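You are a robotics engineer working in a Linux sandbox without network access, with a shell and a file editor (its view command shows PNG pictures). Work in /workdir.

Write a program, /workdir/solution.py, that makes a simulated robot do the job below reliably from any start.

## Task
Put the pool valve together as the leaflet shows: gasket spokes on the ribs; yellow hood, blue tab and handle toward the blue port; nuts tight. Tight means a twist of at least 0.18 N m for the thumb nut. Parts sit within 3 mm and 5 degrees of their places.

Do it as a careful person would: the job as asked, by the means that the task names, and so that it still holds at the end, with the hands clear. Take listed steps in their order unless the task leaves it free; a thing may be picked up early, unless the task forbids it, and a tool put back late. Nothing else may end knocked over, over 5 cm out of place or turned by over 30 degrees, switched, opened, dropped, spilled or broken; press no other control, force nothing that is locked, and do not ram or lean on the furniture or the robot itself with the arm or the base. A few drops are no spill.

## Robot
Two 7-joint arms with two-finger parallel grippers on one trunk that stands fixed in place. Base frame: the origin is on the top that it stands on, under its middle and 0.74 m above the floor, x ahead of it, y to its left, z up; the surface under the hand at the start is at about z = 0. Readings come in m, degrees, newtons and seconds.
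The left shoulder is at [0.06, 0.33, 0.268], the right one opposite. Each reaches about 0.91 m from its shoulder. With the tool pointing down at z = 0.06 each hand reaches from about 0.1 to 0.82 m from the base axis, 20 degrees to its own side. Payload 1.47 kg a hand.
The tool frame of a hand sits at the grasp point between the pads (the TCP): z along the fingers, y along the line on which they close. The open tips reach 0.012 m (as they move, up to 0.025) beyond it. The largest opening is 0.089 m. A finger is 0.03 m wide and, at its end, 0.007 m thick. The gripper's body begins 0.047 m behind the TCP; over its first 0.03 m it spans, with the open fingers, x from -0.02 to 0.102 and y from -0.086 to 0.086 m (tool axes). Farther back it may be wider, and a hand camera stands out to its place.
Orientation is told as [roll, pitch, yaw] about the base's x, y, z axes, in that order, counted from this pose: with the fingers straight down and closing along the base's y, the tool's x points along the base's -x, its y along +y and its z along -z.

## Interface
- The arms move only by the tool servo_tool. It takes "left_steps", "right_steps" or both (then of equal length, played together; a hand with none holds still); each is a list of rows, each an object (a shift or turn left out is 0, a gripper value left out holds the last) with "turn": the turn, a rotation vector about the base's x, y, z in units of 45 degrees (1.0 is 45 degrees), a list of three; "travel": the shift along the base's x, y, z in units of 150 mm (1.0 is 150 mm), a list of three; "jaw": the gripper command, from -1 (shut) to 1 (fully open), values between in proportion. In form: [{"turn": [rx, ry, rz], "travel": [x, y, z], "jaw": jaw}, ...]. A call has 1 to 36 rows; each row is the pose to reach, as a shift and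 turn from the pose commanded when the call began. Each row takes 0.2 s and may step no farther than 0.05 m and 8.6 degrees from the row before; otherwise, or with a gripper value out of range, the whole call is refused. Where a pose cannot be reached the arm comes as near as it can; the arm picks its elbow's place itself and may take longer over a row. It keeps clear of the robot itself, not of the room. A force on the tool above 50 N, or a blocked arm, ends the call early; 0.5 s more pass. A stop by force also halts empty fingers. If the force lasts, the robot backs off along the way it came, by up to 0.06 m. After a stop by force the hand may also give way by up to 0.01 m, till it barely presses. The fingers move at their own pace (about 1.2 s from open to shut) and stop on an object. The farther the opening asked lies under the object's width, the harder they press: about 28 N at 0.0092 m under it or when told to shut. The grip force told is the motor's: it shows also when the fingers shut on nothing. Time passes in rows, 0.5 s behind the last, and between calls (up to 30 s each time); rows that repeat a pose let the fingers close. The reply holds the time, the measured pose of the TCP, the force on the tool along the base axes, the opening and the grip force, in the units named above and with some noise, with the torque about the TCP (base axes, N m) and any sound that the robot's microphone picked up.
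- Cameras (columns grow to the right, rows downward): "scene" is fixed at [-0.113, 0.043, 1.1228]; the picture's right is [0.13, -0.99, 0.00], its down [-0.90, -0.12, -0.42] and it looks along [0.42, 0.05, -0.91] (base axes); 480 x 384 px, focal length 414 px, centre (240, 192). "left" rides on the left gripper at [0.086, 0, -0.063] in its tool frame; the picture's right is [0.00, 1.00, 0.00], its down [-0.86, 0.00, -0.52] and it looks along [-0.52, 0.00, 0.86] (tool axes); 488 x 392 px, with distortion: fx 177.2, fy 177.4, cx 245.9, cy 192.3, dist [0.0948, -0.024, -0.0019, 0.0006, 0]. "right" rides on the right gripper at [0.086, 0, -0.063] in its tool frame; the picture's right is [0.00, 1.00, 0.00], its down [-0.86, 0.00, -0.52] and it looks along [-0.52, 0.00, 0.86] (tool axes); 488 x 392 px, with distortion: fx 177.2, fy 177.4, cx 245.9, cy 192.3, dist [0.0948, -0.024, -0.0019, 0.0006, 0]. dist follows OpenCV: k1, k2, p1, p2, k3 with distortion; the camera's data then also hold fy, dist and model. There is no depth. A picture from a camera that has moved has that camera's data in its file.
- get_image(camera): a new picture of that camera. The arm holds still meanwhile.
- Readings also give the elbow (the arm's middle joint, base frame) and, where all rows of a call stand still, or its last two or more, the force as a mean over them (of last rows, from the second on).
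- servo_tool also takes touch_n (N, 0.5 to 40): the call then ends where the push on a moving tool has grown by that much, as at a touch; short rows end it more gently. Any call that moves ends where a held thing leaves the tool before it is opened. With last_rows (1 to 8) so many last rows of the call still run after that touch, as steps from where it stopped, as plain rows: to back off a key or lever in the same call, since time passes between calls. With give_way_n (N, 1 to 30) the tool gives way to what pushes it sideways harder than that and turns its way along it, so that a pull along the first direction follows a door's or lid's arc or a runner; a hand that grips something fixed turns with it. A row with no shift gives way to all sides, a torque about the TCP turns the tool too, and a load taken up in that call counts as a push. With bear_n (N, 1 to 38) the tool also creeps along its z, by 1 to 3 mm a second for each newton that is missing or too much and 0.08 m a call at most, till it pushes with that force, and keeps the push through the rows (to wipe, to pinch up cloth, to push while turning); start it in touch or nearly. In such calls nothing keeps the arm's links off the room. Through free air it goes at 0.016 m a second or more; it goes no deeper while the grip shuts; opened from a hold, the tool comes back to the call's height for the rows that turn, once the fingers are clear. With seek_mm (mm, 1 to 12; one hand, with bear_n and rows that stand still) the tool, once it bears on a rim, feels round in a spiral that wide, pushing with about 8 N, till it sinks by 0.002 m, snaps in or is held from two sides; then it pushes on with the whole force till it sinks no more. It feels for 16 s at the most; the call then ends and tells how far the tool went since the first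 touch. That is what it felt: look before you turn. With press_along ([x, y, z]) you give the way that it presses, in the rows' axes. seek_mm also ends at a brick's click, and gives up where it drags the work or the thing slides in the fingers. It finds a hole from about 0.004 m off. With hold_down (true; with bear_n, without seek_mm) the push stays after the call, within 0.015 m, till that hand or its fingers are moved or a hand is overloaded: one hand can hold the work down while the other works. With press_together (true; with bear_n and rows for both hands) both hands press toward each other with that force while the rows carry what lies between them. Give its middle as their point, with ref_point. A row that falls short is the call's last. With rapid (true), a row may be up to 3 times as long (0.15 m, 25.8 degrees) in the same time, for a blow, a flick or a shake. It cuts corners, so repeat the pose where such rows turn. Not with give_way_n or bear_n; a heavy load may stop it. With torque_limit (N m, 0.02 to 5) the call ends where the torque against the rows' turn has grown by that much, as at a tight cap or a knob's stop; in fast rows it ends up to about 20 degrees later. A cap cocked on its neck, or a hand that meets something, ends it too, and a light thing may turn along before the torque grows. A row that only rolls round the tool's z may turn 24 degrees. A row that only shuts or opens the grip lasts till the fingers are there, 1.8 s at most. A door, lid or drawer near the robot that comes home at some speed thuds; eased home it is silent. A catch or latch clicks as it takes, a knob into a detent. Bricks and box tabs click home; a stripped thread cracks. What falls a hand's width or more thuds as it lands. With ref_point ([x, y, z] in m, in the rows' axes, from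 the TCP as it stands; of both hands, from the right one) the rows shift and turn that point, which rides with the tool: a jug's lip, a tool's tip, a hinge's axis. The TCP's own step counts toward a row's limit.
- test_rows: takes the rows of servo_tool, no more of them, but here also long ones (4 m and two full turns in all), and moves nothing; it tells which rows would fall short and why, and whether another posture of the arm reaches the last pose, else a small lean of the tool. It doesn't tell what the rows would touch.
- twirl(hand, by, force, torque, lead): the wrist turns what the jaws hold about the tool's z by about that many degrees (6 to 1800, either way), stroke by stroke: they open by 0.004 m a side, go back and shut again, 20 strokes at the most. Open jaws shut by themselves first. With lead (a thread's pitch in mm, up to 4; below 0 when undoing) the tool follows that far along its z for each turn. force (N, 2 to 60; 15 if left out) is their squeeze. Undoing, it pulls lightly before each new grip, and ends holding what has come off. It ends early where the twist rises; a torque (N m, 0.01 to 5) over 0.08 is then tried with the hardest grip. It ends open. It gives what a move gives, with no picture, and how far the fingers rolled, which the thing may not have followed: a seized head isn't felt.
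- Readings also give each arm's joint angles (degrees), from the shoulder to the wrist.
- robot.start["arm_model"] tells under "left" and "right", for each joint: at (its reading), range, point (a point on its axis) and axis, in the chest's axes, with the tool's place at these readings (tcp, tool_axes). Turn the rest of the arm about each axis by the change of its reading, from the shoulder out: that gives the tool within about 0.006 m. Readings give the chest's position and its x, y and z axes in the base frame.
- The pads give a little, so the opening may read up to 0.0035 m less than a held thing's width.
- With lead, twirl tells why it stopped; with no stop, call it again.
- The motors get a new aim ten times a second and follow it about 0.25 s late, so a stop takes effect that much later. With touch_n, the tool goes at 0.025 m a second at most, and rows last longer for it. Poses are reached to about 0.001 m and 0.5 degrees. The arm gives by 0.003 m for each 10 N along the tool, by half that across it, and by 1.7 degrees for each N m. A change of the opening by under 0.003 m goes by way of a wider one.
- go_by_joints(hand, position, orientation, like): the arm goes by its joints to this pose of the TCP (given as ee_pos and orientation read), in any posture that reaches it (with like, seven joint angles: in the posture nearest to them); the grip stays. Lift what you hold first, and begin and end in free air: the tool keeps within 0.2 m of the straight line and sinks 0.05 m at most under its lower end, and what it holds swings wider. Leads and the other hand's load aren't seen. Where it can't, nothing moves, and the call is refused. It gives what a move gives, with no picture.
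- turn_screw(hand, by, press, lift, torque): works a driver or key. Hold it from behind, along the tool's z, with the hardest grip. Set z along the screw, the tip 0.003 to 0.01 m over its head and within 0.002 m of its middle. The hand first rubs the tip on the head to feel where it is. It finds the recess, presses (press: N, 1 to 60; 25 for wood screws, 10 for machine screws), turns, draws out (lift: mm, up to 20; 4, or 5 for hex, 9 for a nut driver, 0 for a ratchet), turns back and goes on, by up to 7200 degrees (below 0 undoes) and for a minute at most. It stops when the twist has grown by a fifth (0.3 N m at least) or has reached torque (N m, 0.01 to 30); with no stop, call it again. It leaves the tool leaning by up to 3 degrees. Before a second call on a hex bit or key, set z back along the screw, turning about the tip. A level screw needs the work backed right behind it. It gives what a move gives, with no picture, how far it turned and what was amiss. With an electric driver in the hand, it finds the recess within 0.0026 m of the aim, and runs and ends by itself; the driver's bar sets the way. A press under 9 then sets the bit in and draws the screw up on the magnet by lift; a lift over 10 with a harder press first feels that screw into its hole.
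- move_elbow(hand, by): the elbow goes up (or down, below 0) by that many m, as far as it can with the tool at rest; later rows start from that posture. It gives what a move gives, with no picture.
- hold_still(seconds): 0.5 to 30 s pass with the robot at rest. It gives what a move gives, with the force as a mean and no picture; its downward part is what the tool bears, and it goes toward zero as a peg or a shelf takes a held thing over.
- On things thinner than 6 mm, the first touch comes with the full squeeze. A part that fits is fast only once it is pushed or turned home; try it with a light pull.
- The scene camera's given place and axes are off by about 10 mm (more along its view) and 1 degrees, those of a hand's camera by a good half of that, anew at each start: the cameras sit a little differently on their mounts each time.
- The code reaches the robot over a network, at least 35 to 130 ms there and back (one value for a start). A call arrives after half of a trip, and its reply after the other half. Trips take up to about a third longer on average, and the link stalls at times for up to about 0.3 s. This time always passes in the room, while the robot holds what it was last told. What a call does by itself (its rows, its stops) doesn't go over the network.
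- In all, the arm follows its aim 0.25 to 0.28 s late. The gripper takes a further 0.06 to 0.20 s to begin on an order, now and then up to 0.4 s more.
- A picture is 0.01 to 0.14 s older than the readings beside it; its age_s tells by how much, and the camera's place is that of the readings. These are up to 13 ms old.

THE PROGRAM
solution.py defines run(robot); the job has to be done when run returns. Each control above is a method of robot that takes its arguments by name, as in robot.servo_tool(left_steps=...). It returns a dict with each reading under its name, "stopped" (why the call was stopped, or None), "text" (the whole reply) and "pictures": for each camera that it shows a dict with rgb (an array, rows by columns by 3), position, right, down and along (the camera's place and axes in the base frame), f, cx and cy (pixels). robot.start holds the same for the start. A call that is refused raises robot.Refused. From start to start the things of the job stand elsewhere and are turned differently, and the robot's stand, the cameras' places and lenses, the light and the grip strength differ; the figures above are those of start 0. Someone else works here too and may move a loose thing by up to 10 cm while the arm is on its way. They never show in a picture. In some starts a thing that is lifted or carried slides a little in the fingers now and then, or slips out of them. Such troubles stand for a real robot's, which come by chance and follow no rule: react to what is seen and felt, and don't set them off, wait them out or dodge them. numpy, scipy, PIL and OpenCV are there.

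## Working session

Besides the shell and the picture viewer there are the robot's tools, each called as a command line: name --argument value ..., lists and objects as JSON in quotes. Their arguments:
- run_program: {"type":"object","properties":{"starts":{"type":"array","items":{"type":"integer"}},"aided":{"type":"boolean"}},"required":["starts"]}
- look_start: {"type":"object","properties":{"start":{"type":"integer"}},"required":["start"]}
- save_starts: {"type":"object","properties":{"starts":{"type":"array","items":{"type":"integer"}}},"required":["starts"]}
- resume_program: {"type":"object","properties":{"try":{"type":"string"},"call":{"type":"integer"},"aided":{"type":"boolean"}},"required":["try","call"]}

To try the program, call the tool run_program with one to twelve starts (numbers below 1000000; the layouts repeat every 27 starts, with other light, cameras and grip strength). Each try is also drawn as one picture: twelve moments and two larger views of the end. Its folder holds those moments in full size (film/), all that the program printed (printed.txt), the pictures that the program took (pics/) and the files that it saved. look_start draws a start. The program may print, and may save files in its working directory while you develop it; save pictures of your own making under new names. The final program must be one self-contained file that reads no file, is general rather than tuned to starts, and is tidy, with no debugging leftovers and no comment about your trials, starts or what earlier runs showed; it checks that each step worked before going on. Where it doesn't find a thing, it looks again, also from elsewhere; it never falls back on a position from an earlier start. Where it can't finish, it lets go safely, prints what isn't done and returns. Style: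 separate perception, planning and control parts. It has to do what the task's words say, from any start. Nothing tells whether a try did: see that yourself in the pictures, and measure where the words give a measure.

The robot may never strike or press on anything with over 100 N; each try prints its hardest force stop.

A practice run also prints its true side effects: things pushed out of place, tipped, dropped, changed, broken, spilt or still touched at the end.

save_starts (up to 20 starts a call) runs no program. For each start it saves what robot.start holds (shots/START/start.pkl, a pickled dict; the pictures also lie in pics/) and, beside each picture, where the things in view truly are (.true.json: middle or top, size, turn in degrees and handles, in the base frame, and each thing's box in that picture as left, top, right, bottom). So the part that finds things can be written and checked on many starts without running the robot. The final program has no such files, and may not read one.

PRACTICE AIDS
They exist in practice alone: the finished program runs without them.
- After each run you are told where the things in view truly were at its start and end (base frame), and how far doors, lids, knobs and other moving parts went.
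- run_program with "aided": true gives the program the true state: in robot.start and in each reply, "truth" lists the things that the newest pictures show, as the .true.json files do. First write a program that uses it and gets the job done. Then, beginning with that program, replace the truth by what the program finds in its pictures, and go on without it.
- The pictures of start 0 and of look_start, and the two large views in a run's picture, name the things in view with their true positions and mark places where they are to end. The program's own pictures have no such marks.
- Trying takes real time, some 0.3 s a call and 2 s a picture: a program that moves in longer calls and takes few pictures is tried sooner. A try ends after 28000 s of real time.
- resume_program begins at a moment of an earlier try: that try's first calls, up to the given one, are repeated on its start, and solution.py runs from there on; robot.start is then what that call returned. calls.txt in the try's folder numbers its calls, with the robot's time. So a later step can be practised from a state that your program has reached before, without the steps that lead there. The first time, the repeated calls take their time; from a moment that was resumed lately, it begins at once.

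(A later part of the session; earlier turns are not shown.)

```bash
cd /workdir && cat src/e_scene.py src/f_reach.py
```

```text
# ======================================================================================
# Perception: what is where
# ======================================================================================

STOCK = {"leaflet": 1, "body": 1, "cover": 1, "rotor": 1, "gasket": 1, "handle": 1, "nut": 4, "washer": 1, "spring": 1, "pin": 1}
LOOK_ALIKES = (("leaflet",), ("body",), ("cover",), ("rotor",), ("gasket",), ("handle",), ("nut",), ("washer", "spring", "pin"))
FAINT = 0.3
VALVE_FLOORS = (0.058, 0.085)


class Thing:
    """A thing at its last known pose, with the near views that show it there.

    `misses` lists the tool poses at which the fingers failed to take it, and `doubts` counts
    the signs that it is not held as supposed.
    """

    def __init__(self, kind, pose):
        self.kind, self.pose, self.views, self.misses = kind, kind.canonical(pose), [], []
        self.placed, self.astray, self.doubts = False, False, 0

    @property
    def corners(self):
        return self.pose(self.kind.shape.corners)

    @property
    def middle(self):
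        return self.pose(self.kind.shape.middle)


class Scene:
    """The things found so far, each where it was last seen."""

    def __init__(self, shoulders):
        self.fixtures = [(POLE, Pose())] + [(ARM_BASE, upright(*shoulder[:2])) for shoulder in shoulders]
        self.things, self.mistakes, self.walls, self.table = [], [], [], None

    def all(self, name):
        return [thing for thing in self.things if thing.kind.name == name]

    def one(self, name):
        return self.all(name)[0]

    def missing(self, names=STOCK):
        return [name for name in names if len(self.all(name)) < STOCK[name]]

    def loose(self, name=None):
        return [thing for thing in self.things if not thing.placed and thing.kind.name not in ("body", "leaflet")
                and name in (None, thing.kind.name)]

    def riders(self, thing):
        """The small loose things that lie on top of a large one."""
        def rides(other):
            around = other.middle + other.kind.shape.radius * np.c_[PROBES[::10], np.zeros(50)] * 0.7
            below = np.vstack([around - depth * Z for depth in (0.004, 0.008, 0.012, 0.016)])
            higher = thing.pose.inv(other.middle)[2] > 0.006 and thing.pose.tilt < 45
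            return higher and thing.kind.shape.distance(thing.pose.inv(below)).min() < 0

        return [other for other in self.loose() if other.kind.shape.small and not thing.kind.shape.small and rides(other)]

    def over_valve(self, place, margin=0.0):
        return any(np.linalg.norm((place - body.pose.p)[:2]) < 0.09 + margin for body in self.all("body"))

    def solids(self, *without):
        return self.fixtures + [(thing.kind.shape, thing.pose) for thing in self.things if thing not in without]

    def fence_in(self):
        """Sets bounds at the table's two ends, beyond which other furniture may stand."""
        low, high = self.table.span
        self.walls = [(WALL, upright(0, high)), (WALL, upright(0, low, yaw=180))]

    def finder(self, views, *without):
        return Finder(views, self.solids(*without), self.table)

    def take_stock(self, views, names=STOCK, box=WORK_AREA):
        """Adds those of the missing things that the views show."""
        for group in LOOK_ALIKES:
            sightings = [(rating, Thing(KINDS[name], pose)) for name in self.missing(names) if name in group
                         for rating, pose in self.finder(views).search(KINDS[name], box, STOCK[name] - len(self.all(name)))]
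            for rating, thing in sorted(sightings, key=by_score, reverse=True):
                taken = any(np.linalg.norm(thing.middle - other.middle) < 0.02 for other in self.things
                            if other.kind.name in group)
                if rating > FAINT and not taken and self.missing([thing.kind.name]):
                    note("stock", thing.kind.name, round(rating, 2), thing.pose)
                    self.things.append(thing)

    def trust(self, kind, pose):
        """Less than 1 where such a thing was supposed before and then not found, and 0 where one is fitted."""
        middle = pose(kind.shape.middle)
        if any(thing.placed and np.linalg.norm(middle - thing.middle) < 0.025 for thing in self.all(kind.name)):
            return 0.0
        return 0.8 ** sum(wrong is kind and np.linalg.norm(middle - at) < 0.015 for wrong, at in self.mistakes)

    def sightings(self, views, kind, place):
        """(rating, pose) of things of a kind round a place, on the table or, if the place is up there, on the valve."""
        found = self.finder(views).search(kind, square(place, 0.2)) if views else []
        if views and self.over_valve(place, 0.04) and place[2] > RESTS_TOP:
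            box = square(self.one("body").pose.p, 0.1)
            found += [(rating * ramp(rating, 0.3, 0.65), pose) for floor in VALVE_FLOORS
                      for rating, pose in self.finder(views).search(kind, box, 1, floor) if self.over_valve(pose(kind.shape.middle))]
        return [(rating * self.trust(kind, pose), pose) for rating, pose in found]

    def track(self, thing, *views):
        """Finds a thing anew with further near views; gives the rating.

        If the newest view alone shows it better elsewhere, it was moved after the others were taken.
        """
        kind, eye = thing.kind, views[-1].eye.p
        thing.views = thing.views[-2:] + list(views)
        rating, pose = self.finder(thing.views, thing).follow(kind, thing.pose)
        for fresh in (list(views), [views[-1]]):
            if rating < kind.sure + 0.1 and len(fresh) < len(thing.views):
                newer, moved = self.finder(fresh, thing).follow(kind, thing.pose)
                aside = np.cross(moved(kind.shape.middle) - thing.middle, unit(thing.middle - eye))
                if newer > rating + 0.1 and np.linalg.norm(aside) > 0.008:
                    rating, pose, thing.views = newer, moved, fresh
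        note("  track", kind.name, rating, pose, len(thing.views))
        if rating > FAINT:
            thing.pose = kind.canonical(pose)
        return rating

    def forget(self, thing):
        self.things.remove(thing)
        self.mistakes.append((thing.kind, thing.middle))

    def refit_leaflet(self, views):
        """Places the leaflet anew, erring toward the work; its panels look alike, so its whole length is scanned."""
        leaflet = self.one("leaflet")
        finder, pose = self.finder(views, leaflet), upright(*leaflet.pose.p[:2], 0, leaflet.pose.yaw)
        pose = max((pose @ Pose(along * X) for along in np.linspace(-0.2, 0.2, 27)),
                   key=lambda slid: finder.agreement(leaflet.kind, slid)[0])
        near = finder.nearest(LEAFLET, pose.p, 6)
        guess = near.best_shift(leaflet.kind, pose, 0.02)[1]
        pose = near.sight(leaflet.kind, guess, stiffness((15, 15, 0.1, 0.05, 0.05, 5)), (6, 4, 2.5, 1.5))[1]
        leaflet.pose = pose.shifted(-0.004 * pose.R[:, 1])

    def calibrate(self, views):
        """Fits the valve body and the cameras' mounts together; gives the share of edges found."""
        body, cameras = self.one("body"), list({id(view.camera): view.camera for view in views}.values())
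        body.pose, support = fit(BODY, upright(*body.pose.p[:2], 0, body.pose.yaw), views,
                                 stiffness((10, 10, 0.02, 0.01, 0.01, 5)), self.solids(body), (5, 3, 2, 1.2, 0.8, 0.7), cameras)
        return support

# ======================================================================================
# Planning: where the arms can go, and by which way
# ======================================================================================


def stack(poses):
    return np.array([pose.p for pose in poses]), np.array([pose.R for pose in poses])


def facing(place, yaw, pitch=0.0):
    """A tool pose with the camera looking toward `yaw`; a positive pitch makes it look more steeply down."""
    return Pose(place, rotation(Z, yaw) @ rotation(Y, pitch) @ DOWN)


def aimed_at(target, distance, yaw, pitch=0.0):
    """The tool pose that has a target in the middle of the picture."""
    tool = facing((0, 0, 0), yaw, pitch)
    return tool.shifted(target - (tool @ CAMERA)(distance * Z))


def drawn_back(tool, by):
    return tool.shifted(-by * tool.R[:, 2])


def raised(pose, height):
    """The pose, taken straight up to a height if it is lower."""
    return pose.shifted(Z * max(0.0, height - pose.p[2]))


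class Linkage:
    """The joints of one arm."""

    def __init__(self, model, chest):
        self.zero, self.range = np.array(model["at"]), np.array(model["range"])
        self.points, self.axes = chest(model["point"]), unit(np.array(model["axis"]) @ chest.R.T)
        self.tool, self.shoulder = chest @ Pose(model["tcp"], np.array(model["tool_axes"]).T), self.points[0]

    def forward(self, joints):
        """For rows of joint angles the tool's places and axes, and each joint's place and axis."""
        turns = np.radians(joints - self.zero)[..., None] * self.axes
        turns = Rotation.from_rotvec(turns.reshape(-1, 3)).as_matrix().reshape(-1, 7, 3, 3)
        R, p, points, axes = np.tile(np.eye(3), (len(turns), 1, 1)), 0, [], []
        for i in range(7):
            points.append(R @ self.points[i] + p)
            axes.append(R @ self.axes[i])
            R = R @ turns[:, i]
            p = points[-1] - R @ self.points[i]
        return R @ self.tool.p + p, R @ self.tool.R, np.stack(points, 1), np.stack(axes, 1)

    def solve(self, poses):
        """Joint angles with the elbow up for tool poses, and how many degrees they leave to a limit."""
        p, R = stack(poses)
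        out = p - 0.2 * R[:, :, 2] - self.shoulder
        heading = np.degrees(np.arctan2(out[:, 1], out[:, 0]))
        joints = np.tile([0.0, 0, 0, 110, 0, 70, 0], (len(p), 1))
        joints[:, 0] = heading * np.sign(self.axes[0, 2])
        _, near, _, axes = self.forward(joints)
        joints[:, 6] = np.einsum("ni,ni->n", Rotation.from_matrix(R @ near.transpose(0, 2, 1)).as_rotvec(True), axes[:, 6])
        for _ in range(40):
            at, near, points, axes = self.forward(joints)
            error = np.c_[p - at, 0.2 * Rotation.from_matrix(R @ near.transpose(0, 2, 1)).as_rotvec()]
            jacobian = np.concatenate([np.cross(axes, at[:, None] - points), 0.2 * axes], 2)
            upright_elbow = -0.3 * np.radians(joints) * (0, 0, 1, 0, 0.2, 0, 0)
            rest = error - np.einsum("nji,nj->ni", jacobian, upright_elbow)
            gram = jacobian.transpose(0, 2, 1) @ jacobian + 1e-5 * np.eye(6)
            step = np.degrees(upright_elbow + (jacobian @ np.linalg.solve(gram, rest[..., None]))[..., 0])
            joints = joints + step * 20 / np.maximum(np.abs(step).max(1, keepdims=True), 20)
            joints[:, 6] = wrap(joints[:, 6])
            joints[:, :6] = np.clip(joints[:, :6], *self.range[:6].T)
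            if np.abs(step).max() < 0.1:
                break
        room = np.minimum(joints - self.range[:, 0], self.range[:, 1] - joints).min(1)
        return joints, np.where(np.linalg.norm(error, axis=1) < MM, room, -1)

    def winding(self, joints, tool):
        """How unlike the usual posture for a tool pose these joints are; above 1 the elbow or the wrist has wound up."""
        usual = self.solve([tool])[0][0]
        elbows = self.forward(np.array([joints, usual]))[2][:, 3]
        return max(np.linalg.norm(elbows[0] - elbows[1]) / 0.1, np.abs(joints - usual)[4:].max() / 45)

    def balls(self, joints):
        """Centres and radii of balls that cover the wrist, the forearm and the elbow."""
        points = self.forward(joints)[2]
        elbow, wrist, flange = points[:, 3], points[:, 5], points[:, 6]
        centres = [flange, (flange + wrist) / 2] + [wrist + share * (elbow - wrist) for share in (0, 0.25, 0.5, 0.75, 1)]
        return np.stack(centres, 1), np.array([45, 62, 55, 55, 55, 60, 70]) * MM

    def clearances(self, joints, obstacles):
        """Per posture the arm's least distance to the table and to the obstacles other than its own base."""
        centres, radii = self.balls(joints)
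        foreign = [(shape, pose) for shape, pose in obstacles if np.linalg.norm((pose.p - self.shoulder)[:2]) > 0.01]
        return np.minimum(clearances(centres, radii, foreign), (centres[..., 2] - radii).min(1) - RESTS_TOP)


@lru_cache(maxsize=None)
def hand_balls(gap):
    """Centres in the tool frame and radii of balls that cover the gripper and its camera."""
    inner, tip, balls = gap / 2 / MM, tip_reach(gap) / MM, []
    for s in (-1, 1):
        balls += [(x, s * (inner + y), tip - z, 0) for x in (-15, -7.5, 0, 7.5, 15) for y in (0, 7.5) for z in (0, 8, 20, 34)]
        balls += [(x, s * (inner + 12.5), tip - z, 0) for x in (-9, 0, 9) for z in (9, 24)]
        balls += [(x, s * (inner + 11), tip - 46, 8) for x in (-8, 8)]
        balls += [(0, s * (inner + 19), tip - 53, 10), (0, s * (inner + 26), tip - 61, 10), (0, s * (inner / 2 + 30), -65, 14)]
    balls += [(0, y, -69, 22) for y in (-30, -15, 0, 15, 30)] + [(0, 0, z, 48) for z in (-110, -145, -180)]
    balls += [(86, 0, -65, 21), (65, 0, -92, 14), (-35, 0, -100, 26)]
    balls = np.array(balls) * MM
    return balls[:, :3], balls[:, 3]


class Cloud:
    """An obstacle made of balls."""

    def __init__(self, centres, radii):
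        self.centres, self.radii = centres, radii
        self.corners = np.vstack([centres - radii[:, None], centres + radii[:, None]])

    def distance(self, points):
        return (np.linalg.norm(points[:, None] - self.centres, axis=2) - self.radii).min(1)


def arm_cloud(linkage, joints, tool, gap):
    """The room that a hand and its arm take up, with the berth that the robot keeps round their larger parts."""
    (hand, hand_radii), (arm, arm_radii) = hand_balls(round(gap, 3)), linkage.balls(joints[None])
    shoulder = linkage.shoulder + np.outer((-0.085, 0.085), linkage.forward(joints[None])[3][0, 1])
    radii = np.r_[hand_radii, arm_radii, 0.05, 0.05]
    return Cloud(np.vstack([tool(hand), arm[0], shoulder]), radii + 0.02 * (radii > 0.02)), Pose()


def clearances(centres, radii, obstacles, enough=0.04):
    """Per row of balls the least distance to the (shape, pose) obstacles, counted up to `enough`."""
    result = np.full(centres.shape[:2], enough)
    radii = np.broadcast_to(radii, result.shape)
    for shape, pose in obstacles:
        local = pose.inv(centres)
        box = np.maximum(local - shape.corners.max(0), shape.corners.min(0) - local).max(2)
        near = box - radii < enough
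        if near.any():
            distance = np.maximum(shape.distance(local[near]), box[near])
            result[near] = np.minimum(result[near], distance - radii[near])
    return result.min(1)


def carried(poses, points):
    """Tool-frame points at each of the tool poses."""
    p, R = stack(poses)
    return points @ R.transpose(0, 2, 1) + p[:, None]


def hand_clearances(poses, gap, obstacles):
    centres, radii = hand_balls(round(gap, 3))
    return clearances(carried(poses, centres), radii, obstacles)


def hand_heights(poses, gap):
    centres, radii = hand_balls(round(gap, 3))
    return (carried(poses, centres)[..., 2] - radii).min(1)


def strains(linkage, poses, obstacles):
    """Per tool pose a cost that grows toward the arm's limits, and is infinite where the arm cannot be."""
    joints, room = linkage.solve(poses)
    free = linkage.clearances(joints, obstacles)
    cost = ramp(room, 45, 5) + ramp(room, 8, 1) + ramp(free, 0.04, 0.01) + 1.5 * ramp(joints[:, 3], 70, 25)
    return np.where((room > 1) & (free > 0.01), cost + 0.001 * np.abs(joints[:, 6]), np.inf)


def swing(linkage, start, goal, gap, load, obstacles):
    """A way between two tool poses: up, round by the joints as low as is safe, and down.

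    `load` holds tool-frame points of what is carried. Gives the poses on the way, or None if there is no safe one.
    """
    centres, radii = hand_balls(round(gap, 3))
    centres, radii = np.vstack([centres, load]), np.r_[radii, np.zeros(len(load))]
    shares, best, least_at_ends = np.linspace(0, 1, 25), (-np.inf, None), None
    for height in np.arange(min(start.p[2], goal.p[2]), max(start.p[2], goal.p[2], 0.42) + 0.01, 0.02):
        ends = [raised(start, height), raised(goal, height)]
        joints, room = linkage.solve(ends)
        between = joints[0] + shares[:, None] * (joints[1] - joints[0])
        p, R = linkage.forward(between)[:2]
        p[:, 2] = ends[0].p[2] + shares * (ends[1].p[2] - ends[0].p[2])
        way = [ends[0]] + [Pose(*pose) for pose in zip(p[1:-1], R[1:-1])] + [ends[1]]
        points = carried(way, centres)
        free = np.minimum.reduce([clearances(points, radii, obstacles), linkage.clearances(between, obstacles),
                                  (points[..., 2] - radii).min(1) - RESTS_TOP])
        least_at_ends = np.minimum(free[[0, -1]], 0.004) - 0.004 if least_at_ends is None else least_at_ends
        if (free[[0, -1]] < least_at_ends).any():
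            break
        from_ends = np.linalg.norm(points - points[[0, -1], None], axis=3).max(2)
        wanted = np.minimum(0.032, (free[[0, -1], None] - 0.002 + 0.1 * from_ends).min(0))
        spare = (free - wanted).min()
        if spare > best[0] and room[1] >= 0 and free[-1] > 0 and (free > np.minimum(wanted, 0.006) - 0.002).all():
            best = spare, way + [goal]
            if spare >= 0:
                break
    return best[1]


def way_between(linkage, start, goal, *conditions):
    """One swing from pose to pose, else two by way of the open middle, else None."""
    way = swing(linkage, start, goal, *conditions)
    for place in ((0.34, goal.p[1], 0.26), (0.34, 0.0, 0.3), (0.34, start.p[1], 0.3)):
        if way is None:
            first = swing(linkage, start, Pose(place, goal.R), *conditions)
            second = first and swing(linkage, first[-1], goal, *conditions)
            way = second and first + second
    return way
```

```bash
cd /workdir && cat src/h_arm.py src/d_search.py
```

```text
# ======================================================================================
# Control: one arm
# ======================================================================================


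class Setback(Exception):
    """A step went wrong in a way that a fresh look and another try may mend."""


def spaced(start, waypoints, speed):
    """Poses for the rows of a move through waypoints, gentle at both ends; speed is in m/s."""
    poses = [start] + list(waypoints)
    costs = [max(np.linalg.norm(b.p - a.p) / (0.2 * speed), np.linalg.norm(turn_between(a.R, b.R)) / 8.2, 1e-6)
             for a, b in zip(poses, poses[1:])]
    marks = np.r_[0, np.cumsum(costs)]
    paces = np.ones(int(np.ceil(marks[-1])) + (marks[-1] > 2))
    paces[[0, -1]] = 0.5
    times = np.minimum(np.cumsum(paces) / paces.sum() * marks[-1], marks[-1])
    p, R = stack(poses)
    places = np.stack([np.interp(times, marks, axis) for axis in p.T], 1)
    return [Pose(*pose) for pose in zip(places, Slerp(marks, Rotation.from_matrix(R))(times).as_matrix())]


class Arm:
    """One arm with its gripper and camera, its latest readings and what it holds."""

    def __init__(self, robot, side):
        self.robot, self.side, self.camera, self.jaw = robot, side, Camera(), 1.0
        chest = Pose(robot.start["chest position"], np.array(robot.start["chest axes"]).T)
        self.linkage = Linkage(robot.start["arm_model"][side], chest)
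        self.outward = np.sign(self.linkage.shoulder[1])
        self.held, self.grip, self.shortfalls = None, None, []
        self.read(robot.start)

    def read(self, reply):
        reading = {name[len(self.side) + 1:]: value for name, value in reply.items() if name.startswith(self.side + "_")}
        self.tool = Pose(reading["ee_pos"], Rotation.from_euler("xyz", reading["orientation"], True).as_matrix() @ DOWN)
        self.gap, self.joints = max(reading["finger_gap"], 0.0), np.array(reading["joint angles"])
        self.force = np.array(reading.get("mean force", reading["contact_force"]))
        self.torque, self.stopped, self.text = np.array(reading["torque"]), reply["stopped"], reply["text"]
        if self.held:
            self.held.pose = self.tool @ self.grip.tool.inv
            if self.gap < max(0.5 * self.grip.width, self.grip.width - 0.009) or reading["gripper_force"] < 5:
                thing, self.held = self.held, None
                thing.astray = True
                raise Setback(f"the {thing.kind.name} slipped out of the fingers")
        return not self.stopped

    def play(self, poses, **options):
        """Runs rows to these poses, counted from where the tool is; False if something stopped them."""
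        origin = self.tool
        while poses:
            turns = np.array([turn_between(origin.R, pose.R) for pose in poses[:36]])
            count = int(np.cumprod(np.linalg.norm(turns, axis=1) < 170).sum())
            rows = [{"travel": ((pose.p - origin.p) / 0.15).tolist(), "turn": (turn / 45).tolist(), "jaw": self.jaw}
                    for pose, turn in zip(poses[:count], turns)]
            if not self.read(self.robot.servo_tool(**{self.side + "_steps": rows}, **options)):
                return False
            origin, poses = poses[count - 1], poses[count:]
            if poses and self.tool.apart(origin)[0] > 0.01:
                return False
        return True

    def move(self, *waypoints, speed=0.2, **options):
        return self.play(spaced(self.tool, waypoints, speed), **options)

    def trimmed(self, stroke):
        """The part of a stroke that the robot says it can do; the hand stands at its middle."""
        halves = []
        for way in (1, -1):
            rows = [{"turn": [0, 0, way * turn / 45]} for turn in range(8, stroke.span // 2 + 8, 8)]
            short = re.search(r"fall short: row (\d+)", self.robot.test_rows(**{self.side + "_steps": rows})["text"])
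            halves.append(8 * int(short[1]) - 16 if short else stroke.span // 2)
        if sum(halves) < SHORTEST_STROKE:
            self.shortfalls.append(self.tool)
            raise Setback(f"the {self.side} hand has no room to turn")
        return Stroke(stroke.cost, stroke.at(stroke.span / 2 - halves[0]), sum(halves))

    def roll(self, stroke, to, gap, **options):
        """Sets the fingers, then goes round a stud to so many degrees along a stroke; False if something stopped it."""
        self.aim_fingers(gap)
        degrees, shift = to - stroke.progress(self.tool), 0.6 * (stroke.at(to).p - self.tool.p)
        pace = 23 if stroke.start.tilt > 179 else 8.2
        rows = [{"travel": (share * shift / 0.15).tolist(), "turn": [0, 0, float(-share * degrees / 45)], "jaw": self.jaw}
                for share in np.linspace(0, 1, max(int(abs(degrees) / pace) + 2, 6))[:36]]
        return self.read(self.robot.servo_tool(**{self.side + "_steps": rows}, **options))

    def settle(self, pose, way=Z):
        """Corrects what is left of the way to a pose; an error along `way` counts less."""
        for _ in range(4):
            off = pose.p - self.tool.p
            if np.linalg.norm(off - 0.5 * (off @ way) * way) > 0.7 * MM or self.tool.apart(pose)[1] > 0.5:
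                self.move(pose, speed=0.05)
        note("  settled", self.tool.p - pose.p, turn_between(pose.R, self.tool.R))

    def go_by_joints(self, pose):
        """Goes to a pose in the usual posture; False if the robot cannot."""
        angles, joints = Rotation.from_matrix(pose.R @ DOWN).as_euler("xyz", True), self.linkage.solve([pose])[0][0]
        try:
            return self.read(self.robot.go_by_joints(
                hand=self.side, position=pose.p.tolist(), orientation=angles.tolist(), like=joints.tolist()))
        except self.robot.Refused:
            return False

    def aim_fingers(self, gap):
        """Sets the opening that the fingers take during the next rows."""
        self.jaw = float(np.clip(2 * gap / FULL_GAP - 1, -1, 1))

    def set_fingers(self, gap):
        self.aim_fingers(gap)
        return self.play([self.tool])

    def clasp(self, thing, grip):
        """Shuts the fingers on a thing, which they centre between them; False if it is not there."""
        self.set_fingers(0.0)
        note("  clasp", thing.kind.name, self.gap, grip.width, self.force)
        if not -4.5 * MM < self.gap - grip.width < 1.8 * MM:
            return False
        holds = thing.pose.inv @ self.tool
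        self.held = thing
        self.grip = Grip(holds @ Pose(Y * holds.inv(grip.point)[1]), grip.point, grip.width, grip.opening, clearance=-MM)
        return True

    def let_go(self):
        self.held = None
        self.set_fingers(self.grip.opening)

    def rest(self, seconds=0.5):
        self.read(self.robot.hold_still(seconds=seconds))

    def look(self):
        self.rest()
        return View(self.robot.get_image(camera=self.side)["pictures"][self.side], self.camera, self.tool, self.gap)

# ======================================================================================
# Perception: finding things by their colours
# ======================================================================================

PROBES = np.array([polar(np.sqrt((i + 0.5) / 500), 137.508 * i) for i in range(500)])
NO_SHIFT = np.zeros((1, 3))
ON_TABLE = stiffness((15, 15, 4, 5, 5, 25))
SETTLED = stiffness((8, 8, 0.7, 1, 1, 12))
MAP_STEP = 0.004
PALE = ("white", "grey", "steel", "beige")
CONFUSED_WITH = {"steel": (*PALE, "black"), "chrome": (*PALE, "black"), "shiny": PALE, "white": PALE}


def shade(kind, height):
    """The colour that tells a thing from its ground; up on the black cover only the pin's shine does."""
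    return kind.colour if kind.name != "pin" else "shiny" if height > 0.085 else "chrome"


def square(centre, half):
    return np.array([np.subtract(centre[:2], half), np.add(centre[:2], 1.001 * half)])


def table_map(views, colour, box, height, screens, wary=False):
    """How much each place at this height shows the colour in the views, and the places."""
    grid = table_grid(box, MAP_STEP, height)
    coarse = grid[1::3, 1::3]
    points = coarse.reshape(-1, 3)
    total, weights = np.zeros(grid.shape[:2]), np.full(grid.shape[:2], 1e-3)
    for view in views:
        seen = view.sees(points, screens, wary) / np.linalg.norm(points - view.eye.p, axis=1) ** 3
        weight = cv2.erode(cv2.resize(seen.reshape(coarse.shape[:2]), grid.shape[1::-1],
                                      interpolation=cv2.INTER_NEAREST), np.ones((3, 3)))
        total, weights = total + weight * sample(view.likeness(colour), view.project(grid)), weights + weight
    return total / weights, grid


def distance_map(marked):
    return (cv2.distanceTransform(1 - marked.astype(np.uint8), cv2.DIST_L2, 3) * MAP_STEP).astype(np.float32)


class Table:
    """The outline of the table top, the wooden rests that stand on it, and where it is bare."""

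    def __init__(self, views, screens):
        shown, grid = table_map(views, "table", WORK_AREA, 0.0, screens)
        patches = cv2.connectedComponents(cv2.erode((shown > 0.6).astype(np.uint8), np.ones((3, 3))))[1]
        sizes = np.bincount(patches.ravel())
        top = grid[(patches > 0) & (sizes[patches] > 500)][:, :2]
        self.sides, self.span = ConvexHull(top).equations, (top[:, 1].min(), top[:, 1].max())
        wood = cv2.morphologyEx((table_map(views, "wood", WORK_AREA, 0.012, screens)[0] > 0.45).astype(np.uint8),
                                cv2.MORPH_OPEN, np.ones((2, 2)))
        self.rest_distances = distance_map(wood)
        self.clutter_distances = distance_map(wood | (cv2.medianBlur(shown.astype(np.float32), 5) < 0.6))

    def inside(self, points):
        """How far within the table's edge the points lie."""
        return -(points[..., :2] @ self.sides[:, :2].T + self.sides[:, 2]).max(-1)

    def from_rests(self, points):
        return sample(self.rest_distances, (points[..., 1::-1] - WORK_AREA[0, ::-1]) / MAP_STEP)

    def from_clutter(self, points):
        return sample(self.clutter_distances, (points[..., 1::-1] - WORK_AREA[0, ::-1]) / MAP_STEP)


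class Finder:
    """Looks for things in some views, among the (shape, pose) screens that are known already."""

    def __init__(self, views, screens, table):
        self.views, self.screens, self.table = views, screens, table

    def nearest(self, shape, place, count):
        """A finder with only the views that show most of a place, from nearest."""
        points = place + 0.7 * shape.radius * np.c_[PROBES[::25], np.zeros(20)] + (0, 0, 0.01)
        merits = [view.sees(points, self.screens).mean() ** 2 / np.linalg.norm(view.eye.p - place) for view in self.views]
        return Finder([self.views[i] for i in np.argsort(merits)[::-1][:count]], self.screens, self.table)

    def blobs(self, kind, box, floor):
        """Places where the kind's colour stands out in a patch of about its size, plainest first."""
        size = min(kind.shape.radius, 0.12) / MAP_STEP
        height = floor + min(kind.resting_poses[0](kind.shape.middle)[2], 0.03 if kind.shape.radius > 0.03 else 0.01)
        screens = [(shape, at) for shape, at in self.screens if kind.colour != "white" or shape not in (GASKET, COVER)]
        shown, grid = table_map(self.views, shade(kind, height), box, height, screens, wary=not floor)
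        shown *= self.table.inside(grid) > 0.03
        relief = cv2.GaussianBlur(shown, (0, 0), 0.4 * size) - 0.9 * cv2.GaussianBlur(shown, (0, 0), 1.0 * size)
        peaks = np.argwhere((relief == maximum_filter(relief, int(size) + 1)) & (relief > 0.03))
        return [grid[tuple(at)] * (1, 1, 0) for at in sorted(peaks, key=lambda at: -relief[tuple(at)])]

    def colour_match(self, kind, pose, view, shifts):
        """Per shift of a thing how well its area agrees with its colour's, and how much of it is in sight."""
        shape, eye, centre = kind.shape, view.eye.p, pose(kind.shape.middle)
        across = unit(np.cross(centre - eye, (0.31, 0.53, 0.19)))
        probes = centre + 1.25 * shape.radius * PROBES @ [across, unit(np.cross(centre - eye, across))]
        rays = probes - eye
        reach, solid = shape.cast(pose.inv(eye), rays @ pose.R)
        ground = eye + eye[2] / np.maximum(-rays[:, 2:], 1e-3) * rays
        points = np.where(solid[:, None] < 0, ground, eye + np.minimum(reach, 9)[:, None] * rays)
        seen = view.sees(points, self.screens) & ((self.table.inside(ground) > 0) | (solid >= 0) & (not shape.small))
        colours = np.array([s.colour for s in shape.solids] + ["none"])[solid]
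        own = colours == kind.colour
        pixels, moves = view.project(probes), view.project(centre + shifts) - view.project(centre)

        def shown(group):
            likeness = view.likeness(shade(kind, centre[2]))
            return sample(likeness, pixels[seen & group] + moves[:, None]).sum(1), (seen & group).sum()

        (inside, area), (outside, around) = shown(own), shown(solid < 0)
        match = inside / (area + 0.5 * outside + 1) * (1 - outside / (around + 10))
        return match, area / max(own.sum(), 1)

    def mark_match(self, kind, pose, shifts=NO_SHIFT):
        """Per shift how much of a thing's mark shows its colour; a mark that no view shows counts a quarter."""
        corners = next(solid.corners for solid in kind.shape.solids if solid.colour == kind.mark)
        found, count = 0.25, 1.0
        for view in self.views:
            eye = pose.inv(view.eye.p)
            rays = (2 * corners + corners.mean(0)) / 3 - eye
            reach, solid = kind.shape.cast(eye, rays)
            on_mark = np.array([s.colour == kind.mark for s in kind.shape.solids] + [False])[solid]
            points = pose(eye + reach[on_mark, None] * rays[on_mark])
            points = points[view.sees(points, self.screens)]
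            found = found + 8 * sample(view.likeness(kind.mark), view.project(points + shifts[:, None])).sum(1) / len(rays)
            count += 8 * len(points) / len(rays)
        return found / count

    def agreement(self, kind, pose, shifts=NO_SHIFT):
        """The colour match over all views; what none of them shows well counts for little."""
        matches, shares = zip(*[self.colour_match(kind, pose, view, shifts) for view in self.views])
        match = np.square(shares) @ matches / max(np.square(shares).sum(), 0.25)
        return match * (0.5 + 0.5 * ramp(self.mark_match(kind, pose, shifts), 0, 0.7)) if kind.mark else match

    def best_shift(self, kind, pose, reach):
        shifts = table_grid(square((0, 0), reach), reach / 4).reshape(-1, 3)
        match = self.agreement(kind, pose, shifts)
        return match.max(), pose.shifted(shifts[match.argmax()])

    def sight(self, kind, pose, firmness=ON_TABLE, spreads=QUICK):
        """Fits a thing near a pose; gives a rating, 0 to about 1, of whether it is truly there, and the pose."""
        pose, support = fit(kind.shape, pose, self.views, firmness, self.screens, spreads)
        return self.agreement(kind, pose)[0] * np.sqrt(0.2 + 1.6 * support), pose

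    def standing_out(self, kind, pose):
        """The share of a thing that its best view shows against a ground that is not of like colour."""
        alike = CONFUSED_WITH.get(shade(kind, pose(kind.shape.middle)[2]), ())
        confusing = np.array([False] + [shape.solids[0].colour in alike for shape, _ in self.screens])
        shares = []
        for eye in (view.eye.p for view in self.views if alike):
            rays = pose(kind.shape.inner[::5]) - eye
            reaches = [shape.cast(at.inv(eye), rays @ at.R, -2 * MM - 0.03 * shape.radius)[0] for shape, at in self.screens]
            shares.append(1 - confusing[np.argmin([np.full(len(rays), 9.0)] + reaches, axis=0)].mean())
        return max(shares, default=1.0)

    def credit(self, kind, rating, pose, floor):
        """A sighting with its rating lowered unless the thing has room, rests on something and stands out.

        Up on the valve, plain edges make up for a ground of like colour.
        """
        inner = pose(kind.shape.inner)
        if any((shape.distance(at.inv(inner)) < -1.5 * MM).mean() > 0.08 for shape, at in self.screens):
            return 0.0, pose
        by_edges = ramp(rating, 0.62, 0.85) if floor > RESTS_TOP else 0.0
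        factor = 0.35 + 0.65 * max(ramp(self.standing_out(kind, pose), 0.1, 0.6), by_edges)
        if kind.shape.small:
            lowest = pose(kind.shape.corners)[:, 2].min() - floor
            afloat = min(abs(lowest - support) for support in ([0] if floor else kind.supports))
            factor *= (1 - 0.3 * ramp(afloat, 2 * MM, 6 * MM)) * ramp(lowest, -0.015, -0.004)
        if kind.name in ("nut", "spring"):
            factor *= 1 if pose.tilt < 30 else 0.85 if pose.tilt < 70 else 0.95
        return rating * factor, pose

    def floor_under(self, place, below):
        """The height of what a small thing at this place would rest on, if that is lower than `below`."""
        eye, rays = place * (1, 1, 0) + 3 * Z, np.c_[0.012 * PROBES[::20], np.full(25, -3.0)]
        tops = np.array([3 * (1 - shape.cast(at.inv(eye), rays @ at.R)[0]) for shape, at in self.screens if not shape.small])
        return np.max(tops, where=tops < below, initial=0.0)

    def guesses(self, kind, place, floor, reach):
        """For each way of resting about a place the few (pose, floor) that cover the thing's colour best."""
        floors = {floor}
        if kind.shape.small:
            floors = {self.floor_under(place, floor + RESTS_TOP)} | (floors if floor < RESTS_TOP else set())
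        tried = sorted(((*self.best_shift(kind, pose.shifted(place + floor * Z), reach), floor)
                        for floor in floors for pose in kind.resting_poses), key=by_score, reverse=True)
        stances = {}
        for match, pose, floor in tried:
            stance = np.r_[pose.R[:, 2], pose.p[2] / 0.03, pose.R[:, 0] * (kind.period == 360 and not kind.mark) / 5]
            alike = stances.setdefault((round(pose.tilt), floor), [])
            if match > max(0.15, 0.7 * tried[0][0]) and len(alike) < 4 and not any(np.allclose(stance, s, atol=0.1) for s in alike):
                alike.append(stance)
                yield pose, floor

    def examine(self, kind, place, floor=0.0):
        """The best sighting of a thing that rests about a place, at this height or on something low there."""
        shape, best = kind.shape, (0.0, Pose(place), floor)
        reach, near = min(0.45 * shape.radius, 0.1), self.nearest(shape, place, 3)
        for pose, floor in self.nearest(shape, place, 1).guesses(kind, place, floor, reach):
            turns = (0,) if shape.small else np.array([0, -1, 1]) * kind.yaw_step / 3
            pose = pose if shape.small else near.best_shift(kind, pose, reach)[1]
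            _, pose = max((near.best_shift(kind, pose.turned(rotation(Z, turn), pose(shape.middle)), reach / 3)
                           for turn in turns), key=by_score)
            if kind.mark:
                pose = max((pose @ upright(0, 0, 0, turn) for turn in range(0, 360, 10)),
                           key=lambda turned: self.mark_match(kind, turned).max())
            sighting = near.sight(kind, pose, SETTLED if shape.small else ON_TABLE)
            best = max(best, (*near.credit(kind, *sighting, floor), floor), key=by_score)
        rating, pose, floor = best
        if not rating:
            return rating, pose
        again, freed = near.credit(kind, *near.sight(kind, pose, spreads=QUICK if shape.small else THOROUGH), floor)
        return max((rating, pose), (again * (0.9 if shape.small else 1), freed), key=by_score)

    def follow(self, kind, pose):
        """The best sighting of a thing last seen at a pose, which may have been misjudged or moved."""
        place = pose(kind.shape.middle) * (1, 1, 0)
        lowest = pose(kind.shape.corners)[:, 2].min()
        floor = self.floor_under(place, max(lowest, 0.002) + 0.006)
        rating, pose = self.credit(kind, *self.sight(kind, self.best_shift(kind, pose, 0.008)[1], spreads=THOROUGH), floor)
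        sightings = [(rating * (0.88 if kind.shape.small else 1), pose)]
        if kind.shape.small or kind.name == "handle" or rating < kind.sure + 0.15:
            sightings.append(self.examine(kind, place, floor * (lowest > RESTS_TOP)))
        if max(sightings, key=by_score)[0] < kind.sure:
            sightings += self.search(kind, square(place, 0.13))
        return max(sightings, key=by_score)

    def search(self, kind, box=WORK_AREA, count=1, floor=0.0):
        """(rating, pose) of the likeliest things of a kind that rest within a box, best first."""
        sightings = []
        for place in self.blobs(kind, box, floor)[:count + 5]:
            if sum(rating > kind.sure for rating, _ in sightings) < count:
                sightings.append(self.examine(kind, place, floor))
        distinct = []
        for rating, pose in sorted(sightings, key=by_score, reverse=True):
            middle = pose(kind.shape.middle)
            if all(np.linalg.norm(middle - other(kind.shape.middle)) > kind.shape.radius for _, other in distinct):
                distinct.append((rating, pose))
        return distinct
```

```bash
cd /workdir && cat src/b_models.py; cat dev/eng.py; cat dev/show.sh; cat dev/devtail.py
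```

```text
# ======================================================================================
# Models: the gripper and the things on the table (solids in mm)
# ======================================================================================

FULL_GAP = 0.0889
CAMERA = Pose((0.0862, 0, -0.063), np.array([(0, 1, 0), (-0.8552, 0, -0.5183), (-0.5183, 0, 0.8552)]).T)
DOWN = np.diag([-1.0, 1.0, -1.0])


def tip_reach(gap):
    """How far the finger tips stand beyond the TCP at this opening."""
    return np.sqrt(0.055 ** 2 - (gap / 2 - 0.009) ** 2) - 0.0299


def polar(radius, degrees):
    return radius * np.cos(np.radians(degrees)), radius * np.sin(np.radians(degrees))


def link(a, b, radius, half_width):
    return Solid([(x, *np.add(end, polar(radius, turn))) for x in (-half_width, half_width)
                  for end in (a, b) for turn in range(0, 360, 45)], "black")


def slab(outline, half_width, colour):
    """An outline in x and z, spread evenly to both sides in y."""
    return Solid([(x, y, z) for x, z in outline for y in (-half_width, half_width)], colour)


@lru_cache(maxsize=None)
def fingers(gap):
    inner, tip, solids = gap / 2 / MM, tip_reach(gap) / MM - 0.8, []
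    for s in (-1, 1):
        joint, elbow = (s * (inner + 11), tip - 46), (s * (inner + 26), tip - 61)
        solids += [block((-14.8, 14.8), (s * inner, s * (inner + 7.5)), (tip - 39, tip), "black"),
                   block((-9, 9), (s * (inner + 5), s * (inner + 12.5)), (tip - 46, tip - 9), "black"),
                   link(joint, (s * 20, -76), 7.5, 15), link(joint, elbow, 7, 7), link(elbow, (s * 35, -91), 7, 7)]
    return Shape(*solids, block((-20, 20), (-50, 50), (-80, -47), "white"))


STUDS = [np.array([*polar(75, turn), 0]) for turn in (45, 225, 135, 315)]
BODY = Shape(
    barrel(83.6, (0, 5.5), "beige"), barrel(65, (1, 84), "beige"), barrel(87.7, (74.7, 85), "beige"),
    barrel(57.9, (50, 120), None), barrel((57.9, 60.8), (80.9, 85), None), barrel(50.1, (8, 50), None),
    *[block((-55, 55), (-4.45, 4.45), (7, 50), "beige", turn) for turn in (0, 60, 120)],
    barrel(13.3, (7, 50), "beige"), barrel(5.8, (12, 50), None),
    *[barrel(2.7, (85, 105.6), "steel", at) for at in STUDS],
    *[barrel(radius, span, colour, (0, 0, 42), axis) for axis, ring in ((X, "blue"), (Y, "black"), (-X, "black"))
      for radius, span, colour in ((27.5, (87.5, 105.5), ring), (15.5, (87.5, 105.5), None))])
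GASKET = Shape(barrel(56.4, (0, 8), "black"), barrel(50, (0, 8), None),
               *[block((-54, 54), (-3.55, 3.55), (0, 8), "black", turn) for turn in (0, 60, 120)],
               barrel(13.1, (0, 8), "black"), barrel(6, (0, 8), None))
ROTOR = Shape(
    barrel(55, (-2, 8), "grey"), barrel(17.8, (8, 18.3), "grey"), barrel(8.9, (18.3, 67), "grey"),
    barrel(4.5, (-16, -2), "grey"), slab([(s * x, z) for s in (-1, 1) for x, z in ((7.6, 67), (7.6, 87.2), (4.8, 90))], 3.8, "grey"),
    barrel(3.8, (-3.8, 3.8), None, (0, 0, 79.5), Y),
    Solid([(*polar(r, turn), z) for turn in (-32, 0, 32)
           for r, z in ((18.6, 8), (18.6, 18.3), (54.8, 8), (48.3, 18.3))], "yellow"))
WASHER = Shape(barrel(17, (0, 6), "white"), barrel(10.1, (0, 6), None))
SPRING = Shape(barrel(15, (0, 24), "steel"), barrel(11.7, (0, 24), None))
COVER = Shape(barrel(87.7, (0, 8), "black"), barrel(26, (8, 40.5), "black"), barrel(9.5, (0, 41), None),
              *[barrel(3.3, (0, 8.3), None, at) for at in STUDS], prism([(80, -13), (80, 13), (104, 0)], (2, 10), "blue"))
NUT = Shape(barrel(7.5, (0, 6), "brass"), barrel(12.6, (6, 17), "brass"), barrel(3.3, (0, 16), None),
            barrel((3.3, 4.2), (16, 17), None))
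HANDLE = Shape(
    slab([(-19.7, 0), (-19.7, 23.6), (9, 23.6), (9, 0)], 12.2, "red"),
    slab([(9, 0), (9, 23.6), (71.8, 21.4), (71.8, 3.4)], 12.2, "red"),
    slab([(71.8, 3.4), (71.8, 21.4), (112.3, 26.1), (112.3, 13.8)], 12.2, "red"),
    slab([(51.6, 5), (74.4, 5), (63.3, -33.9), (70.1, -33.9)], 3.5, "red"),
    block((-8.3, 8.3), (-4.6, 4.6), (0, 23.6), None), barrel(3.8, (-12.2, 12.2), None, (0, 0, 12.3), Y))
PIN = Shape(barrel(8, (-15.6, 0), "steel"), barrel(3, (0, 28.6), "steel"), barrel((3, 1.5), (28.6, 31.2), "steel"))
LEAFLET = Shape(Solid([(x, y, z) for x in (-210, 210) for y, z in ((-96, 0), (45, 265), (50, 265), (96, 0))], "grey"))
ARM_BASE = Shape(barrel(69, (0, 16), "white"), barrel(55, (16, 200), "white"), barrel(64, (200, 320), "white"))
OWN_COLUMN = Shape(barrel(80, (60, 320), "white"))
OTHER_COLUMN = Shape(barrel(100, (120, 560), "white"))
WALL = Shape(block((-1000, 1000), (15, 300), (0, 380), "white"), block((-1000, 1000), (100, 300), (380, 900), "white"))
RESTS_TOP = 0.033
POLE = Shape(block((-130, 55), (-45, 45), (0, 130), "black"), block((-130, 10), (-30, 30), (130, 900), "black"))


def resting(shape, R):
    """The pose in which a shape with this attitude touches z = 0 and has its middle over the origin."""
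    x, y, _ = R @ shape.middle
    return Pose((-x, -y, -(shape.corners @ R[2]).min()), R)


class Kind:
    """A sort of thing: its shape, its symmetry about z in degrees (0: round) and how it may rest.

    `rests` lists attitudes, each with the height of its support; `mark` is a second colour
    that tells which way the thing points.
    """

    def __init__(self, name, shape, colour, period, yaw_step, rests=((np.eye(3), 0),), mark=None, sure=0.6):
        self.name, self.shape, self.colour, self.period, self.mark = name, shape, colour, period, mark
        self.yaw_step, self.sure, self.resting_poses = yaw_step, sure, []
        self.supports = {support * MM for _, support in rests}
        for attitude, support in rests:
            for yaw in np.arange(0, max(period, 1) if abs(attitude[2, 2]) > 0.999 else 360, yaw_step):
                self.resting_poses.append(resting(shape, rotation(Z, yaw) @ attitude).shifted(support * MM * Z))

    def canonical(self, pose):
        """The same placement, told with z up where both ends are alike, and x level where a round thing lies."""
        if self.name in ("gasket", "washer", "spring") and pose.tilt > 90:
            pose = pose @ Pose(2 * self.shape.middle[2] * Z, rotation(X, 180))
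        if not self.period:
            axis = pose.R[:, 2]
            x = unit(np.cross(Z if abs(axis[2]) < 0.9 else Y, axis))
            pose = Pose(pose.p, np.c_[x, np.cross(axis, x), axis])
        return pose


FLAT, ON_SIDE = np.eye(3), rotation(X, 90)
KINDS = {kind.name: kind for kind in (
    Kind("body", BODY, "beige", 360, 15, mark="blue", sure=0.4),
    Kind("leaflet", LEAFLET, "grey", 360, 8, sure=0.5),
    Kind("gasket", GASKET, "black", 60, 10, ((FLAT, 0), (FLAT, 12)), sure=0.5),
    Kind("rotor", ROTOR, "grey", 360, 30, [(FLAT, 6)] + [
        (rotation((*polar(1, way), 0), lean), 0) for lean, step in ((17, 45), (120, 90)) for way in range(0, 360, step)],
        mark="yellow"),
    Kind("washer", WASHER, "white", 0, 45),
    Kind("spring", SPRING, "steel", 0, 30, ((FLAT, 0), (ON_SIDE, 0)), sure=0.7),
    Kind("cover", COVER, "black", 360, 15, mark="blue", sure=0.5),
    Kind("nut", NUT, "brass", 0, 24, [(rotation(X, lean), 0) for lean in (0, 180, 90, 50)]),
    Kind("handle", HANDLE, "red", 360, 15, ((ON_SIDE, 0), (ON_SIDE.T, 0), (FLAT, 0), (rotation(Y, -22), 0))),
    Kind("pin", PIN, "steel", 0, 20, ((ON_SIDE, 10), (ON_SIDE, 0)), sure=0.5))}
import glob,json,sys,time,pickle
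sys.path.append('/workdir/dev')
for _f in sorted(glob.glob('/workdir/src/[a-z]_*.py')): exec(compile(open(_f).read(),_f,'exec'))
from mont import mont
np.set_printoptions(suppress=True,linewidth=200,precision=2)
def tp(r,s): return Pose(r[s+'_ee_pos'],Rotation.from_euler('xyz',r[s+'_orientation'],degrees=True).as_matrix()@np.diag([-1,1,-1]))
def ps(p): return '(%.1f %.1f %.1f y%.1f t%.1f)'%(*(p.p*1e3),p.yaw,p.tilt)
def overlay(v,items,scale=5,pad=12,box=None,gamma=0.8,rot=True,screens=(),dot=14):
    T=[Trace(s,p,v,screens,2) for s,p in items]; px=np.vstack([t.pixels for t in T]+[np.zeros((0,2))])
    if box is None:
        if not len(px): return np.zeros((50,50,3),np.uint8)
        box=[*np.maximum(px.min(0)-pad,0).astype(int),*np.minimum(px.max(0)+pad,v.size).astype(int)]
    im=(255*(v.image[box[1]:box[3],box[0]:box[2],::-1]/255)**gamma).astype(np.uint8)
    if scale>50: scale=scale/max(im.shape)
    im=cv2.resize(im,None,fx=scale,fy=scale,interpolation=cv2.INTER_CUBIC)
    for p in px:
        q=((p-box[:2]+0.5)*scale-0.5); cv2.circle(im,tuple((q*16).astype(int)),dot,(0,255,0),-1,cv2.LINE_AA,4)
    return im[::-1,::-1].copy() if rot else im
FULL=[0,0,488,392]
NAMES={'spoked gasket':'gasket','valve rotor':'rotor','thrust washer':'washer','valve spring':'spring','valve cover':'cover','thumb nut':'nut','valve handle':'handle','handle pin':'pin','leaflet':'leaflet'}
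def truth(n):
    T={}
    for f in glob.glob(f'/workdir/shots/{n}/pics/*.true.json'):
        for t in json.load(open(f))['things']: T[t['name'],tuple(t['centre'])]=t
    return list(T.values())
def note(*a):
    def f(a):
        if isinstance(a,Pose): return ps(a)
        if isinstance(a,(float,np.floating)): return '%.4g'%a
        if isinstance(a,np.ndarray): return np.array2string(a,precision=4 if np.abs(a).max(initial=0)<1 else 2,suppress_small=True,max_line_width=300)
        return str(a)
    if LOUD[0]: print(*[f(x) for x in a],flush=True)
LOUD=[True]
def load(run):
    f=open(glob.glob(f'/workdir/runs/{run}*/log.pkl')[0],'rb'); L=[]
    while True:
        try: L.append(pickle.load(f))
        except EOFError: return L
def all_truth(n):
    T={}
    for m in (n%27,n%27+27):
        for t in truth(m): T.setdefault((t['name'],tuple(np.round(t['centre'],2))),t)
    return list(T.values())
def compare(scene,n):
    T=all_truth(n); out=[]
    for th in scene.things:
        c=[t for t in T if NAMES.get(t['name'])==th.kind.name]
        if c:
            t=min(c,key=lambda t:np.linalg.norm(t['centre']-th.middle)); out.append('%s %.0f/%.0f'%(th.kind.name[:4],1e3*np.linalg.norm(t['centre']-th.middle),th.pose.tilt-t['tilt']))
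    return ' '.join(out)+' MISSING '+str(scene.missing())
def state(run,call):
    """A Fitter with the saved state, its arms as after that call, and the log."""
    L=load(run); S=pickle.load(open(glob.glob(f'/workdir/runs/{run}*/state_{call}.pkl')[0],'rb'))
    class R: start=dict(L[0][2],arm_model=S['model'])
    F=Fitter(R); sc=F.scene
    for n,p,Rm,placed in S['things']:
        t=Thing(KINDS[n],Pose(p,Rm)); t.placed=placed; sc.things.append(t)
    sc.table=Table.__new__(Table); vars(sc.table).update(S['table']); sc.fence_in()
    for a,(p,Rm,tint) in zip(F.place.arms,S['cams']): a.camera.mount,a.camera.table_tint=Pose(p,Rm),tint
    return F,L
def view_at(F,L,n,first=0):
    nm,kw,r=L[n-first]; a=F.place.arms[kw['camera']=='right']; a.read(L[n-first-1][2])
    v=View(r['pictures'][a.side],a.camera,a.tool,a.gap); v.truth=r.get('truth'); return v
#!/bin/bash
# show.sh RUN [from-pattern] : the notes, shortened
f=$(ls -d /workdir/runs/$1*/ | tail -1)notes.txt
sed -n "/${2:-STEP}/,\$p" $f | grep -v "picture\|stock\| call .*changed by as much" | sed -E 's/stopped in row [0-9]+ \([a-z]+ hand\): //; s/the force on the tool changed by as much as was asked/TOUCH/; s/; the commanded pose.*(got|one)//; s/ +/ /g; s/\[ /[/g; s/ None//' | grep -v "${3:-zzzz}" | cut -c1-${W:-230}


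# ---- development only ----
import pickle, time, traceback
_CLOCK = [0.0]; _STEP = [0.0]
def _ps(a):
    if isinstance(a, Pose): return '(%.1f %.1f %.1f y%.1f t%.1f)' % (*(a.p * 1e3), a.yaw, a.tilt)
    if isinstance(a, (float, np.floating)): return '%.4g' % a
    if isinstance(a, np.ndarray): return np.array2string(a, precision=4 if np.abs(a).max(initial=0) < 1 else 2, suppress_small=True, max_line_width=300)
    return str(a)
_TRUTH = []
def note(*a):
    extra = ''
    poses = [x for x in a if isinstance(x, Pose)]
    if len(a) > 1 and isinstance(a[1], str) and a[1] in KINDS and poses:
        mid = poses[0](KINDS[a[1]].shape.middle)
        c = [t for t in _TRUTH if t['name'].split()[-1] == a[1]]
        if c:
            t = min(c, key=lambda t: np.linalg.norm(t['centre'] - mid))
            extra = '| err %s true y%.0f t%.0f' % (np.round((mid - t['centre']) * 1e3, 1), t['yaw'], t['tilt'])
    print('%6.1f' % _CLOCK[0], *[_ps(x) for x in a], extra, file=_NOTES, flush=True)
_NOTES = open('notes.txt', 'w')
class _Recorder:
    def __init__(s, robot):
        s._r = robot; s.start = robot.start; s.Refused = robot.Refused; s._f = open('log.pkl', 'wb'); s._n = 0
        _CLOCK[0] = _STEP[0] = robot.start['clock']
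        pickle.dump(('start', {}, dict(robot.start)), s._f)
    def __getattr__(s, name):
        def call(**kw):
            s._n += 1
            if _CLOCK[0] - _STEP[0] > globals().get('CAP', 330): raise SystemError('step too long')
            try: r = getattr(s._r, name)(**kw)
            except s.Refused as e:
                pickle.dump((name, kw, 'REFUSED ' + str(e)), s._f); s._f.flush(); note('REFUSED', s._n, name, e); raise
            pickle.dump((name, kw, dict(r)), s._f); s._f.flush()
            _CLOCK[0] = r.get('clock', _CLOCK[0])
            if name == 'get_image':
                note('  picture', s._n, kw['camera'])
                t = r.get('truth') or []
                _TRUTH[:] = t.get('things', []) if isinstance(t, dict) else t
            elif r.get('stopped') or 'sound' in r.get('text', ''): note('   call', s._n, name, r.get('stopped'), [l for l in r['text'].split('\n') if 'sound' in l])
            return r
        return call
_run = run
def run(robot):
    t = time.time(); c = time.process_time()
    try: _run(_Recorder(robot))
    except Exception: print(traceback.format_exc()[-120:]); traceback.print_exc(file=_NOTES)
    note('END real', time.time() - t, 'cpu', time.process_time() - c); print('END clock %.0f real %.0f' % (_CLOCK[0], time.time() - t))
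def _save_state(F, name):
    sc = F.scene
    pickle.dump(dict(things=[(t.kind.name, t.pose.p, t.pose.R, t.placed) for t in sc.things], table=dict(vars(sc.table)),
                     cams=[(a.camera.mount.p, a.camera.mount.R, a.camera.table_tint) for a in F.place.arms],
                     model=F.robot.start['arm_model']), open(name, 'wb'))
def _load_state(F, name):
    S = pickle.load(open(name, 'rb')); sc = F.scene
    for n, p, R, placed in S['things']:
        t = Thing(KINDS[n], Pose(p, R)); t.placed = placed; sc.things.append(t)
    sc.table = Table.__new__(Table); vars(sc.table).update(S['table']); vars(sc.table).setdefault('clutter_distances', sc.table.rest_distances)
    sc.fence_in()
    for a, (p, R, tint) in zip(F.place.arms, S['cams']): a.camera.mount, a.camera.table_tint = Pose(p, R), tint
_advance = Fitter.advance
def _advance_saving(F, seat):
    if globals().get('RESUME') and not getattr(F, '_resumed', False):
        F._resumed = True
        for s in F.seats:
            near = [t for t in F.scene.all(s.kind.name) if t.placed and np.linalg.norm(t.pose.p - s.pose.p) < 0.01]
            if near: s.part = near[0]
        seat.turns = 0; return
    index = F.seats.index(seat)
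    if index >= globals().get('STOP_AT', 99): raise SystemError('stop')
    if seat.turns == 1: _save_state(F, 'state_%d.pkl' % F.robot._n); note('STEP', index, seat.kind.name, 'after call', F.robot._n); F._since = _CLOCK[0]
    _STEP[0] = getattr(F, '_since', 0) or F.robot.start['clock']
    _advance(F, seat)
Fitter.advance = _advance_saving
if globals().get('SKIP_SCREW'):
    _tighten = Fitter.tighten
    def _no_tighten(F, nut, seat):
        seat.skip = F.seats.index(seat) != 5 + int(abs(F.robot.start['left_ee_pos'][0]) * 1e4 + 0.5) % 4
        return min(F.arms, key=lambda a: np.linalg.norm(a.tool.p - seat.pose.p)) if seat.skip else _tighten(F, nut, seat)
    Fitter.tighten = _no_tighten
    _inspect = Workplace.inspect
    Workplace.inspect = lambda W, arm, thing, seat: getattr(seat, 'skip', False) or _inspect(W, arm, thing, seat)
if globals().get('RESUME'):
    _init = Fitter.__init__
    def _init2(F, robot):
        robot.start = dict(robot.start); robot.start.setdefault('arm_model', pickle.load(open(RESUME, 'rb'))['model'])
        robot._n = int(RESUME.split('_')[-1][:-4])
        _init(F, robot); _load_state(F, RESUME)
    Fitter.__init__ = _init2; Workplace.survey = lambda s: None
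```

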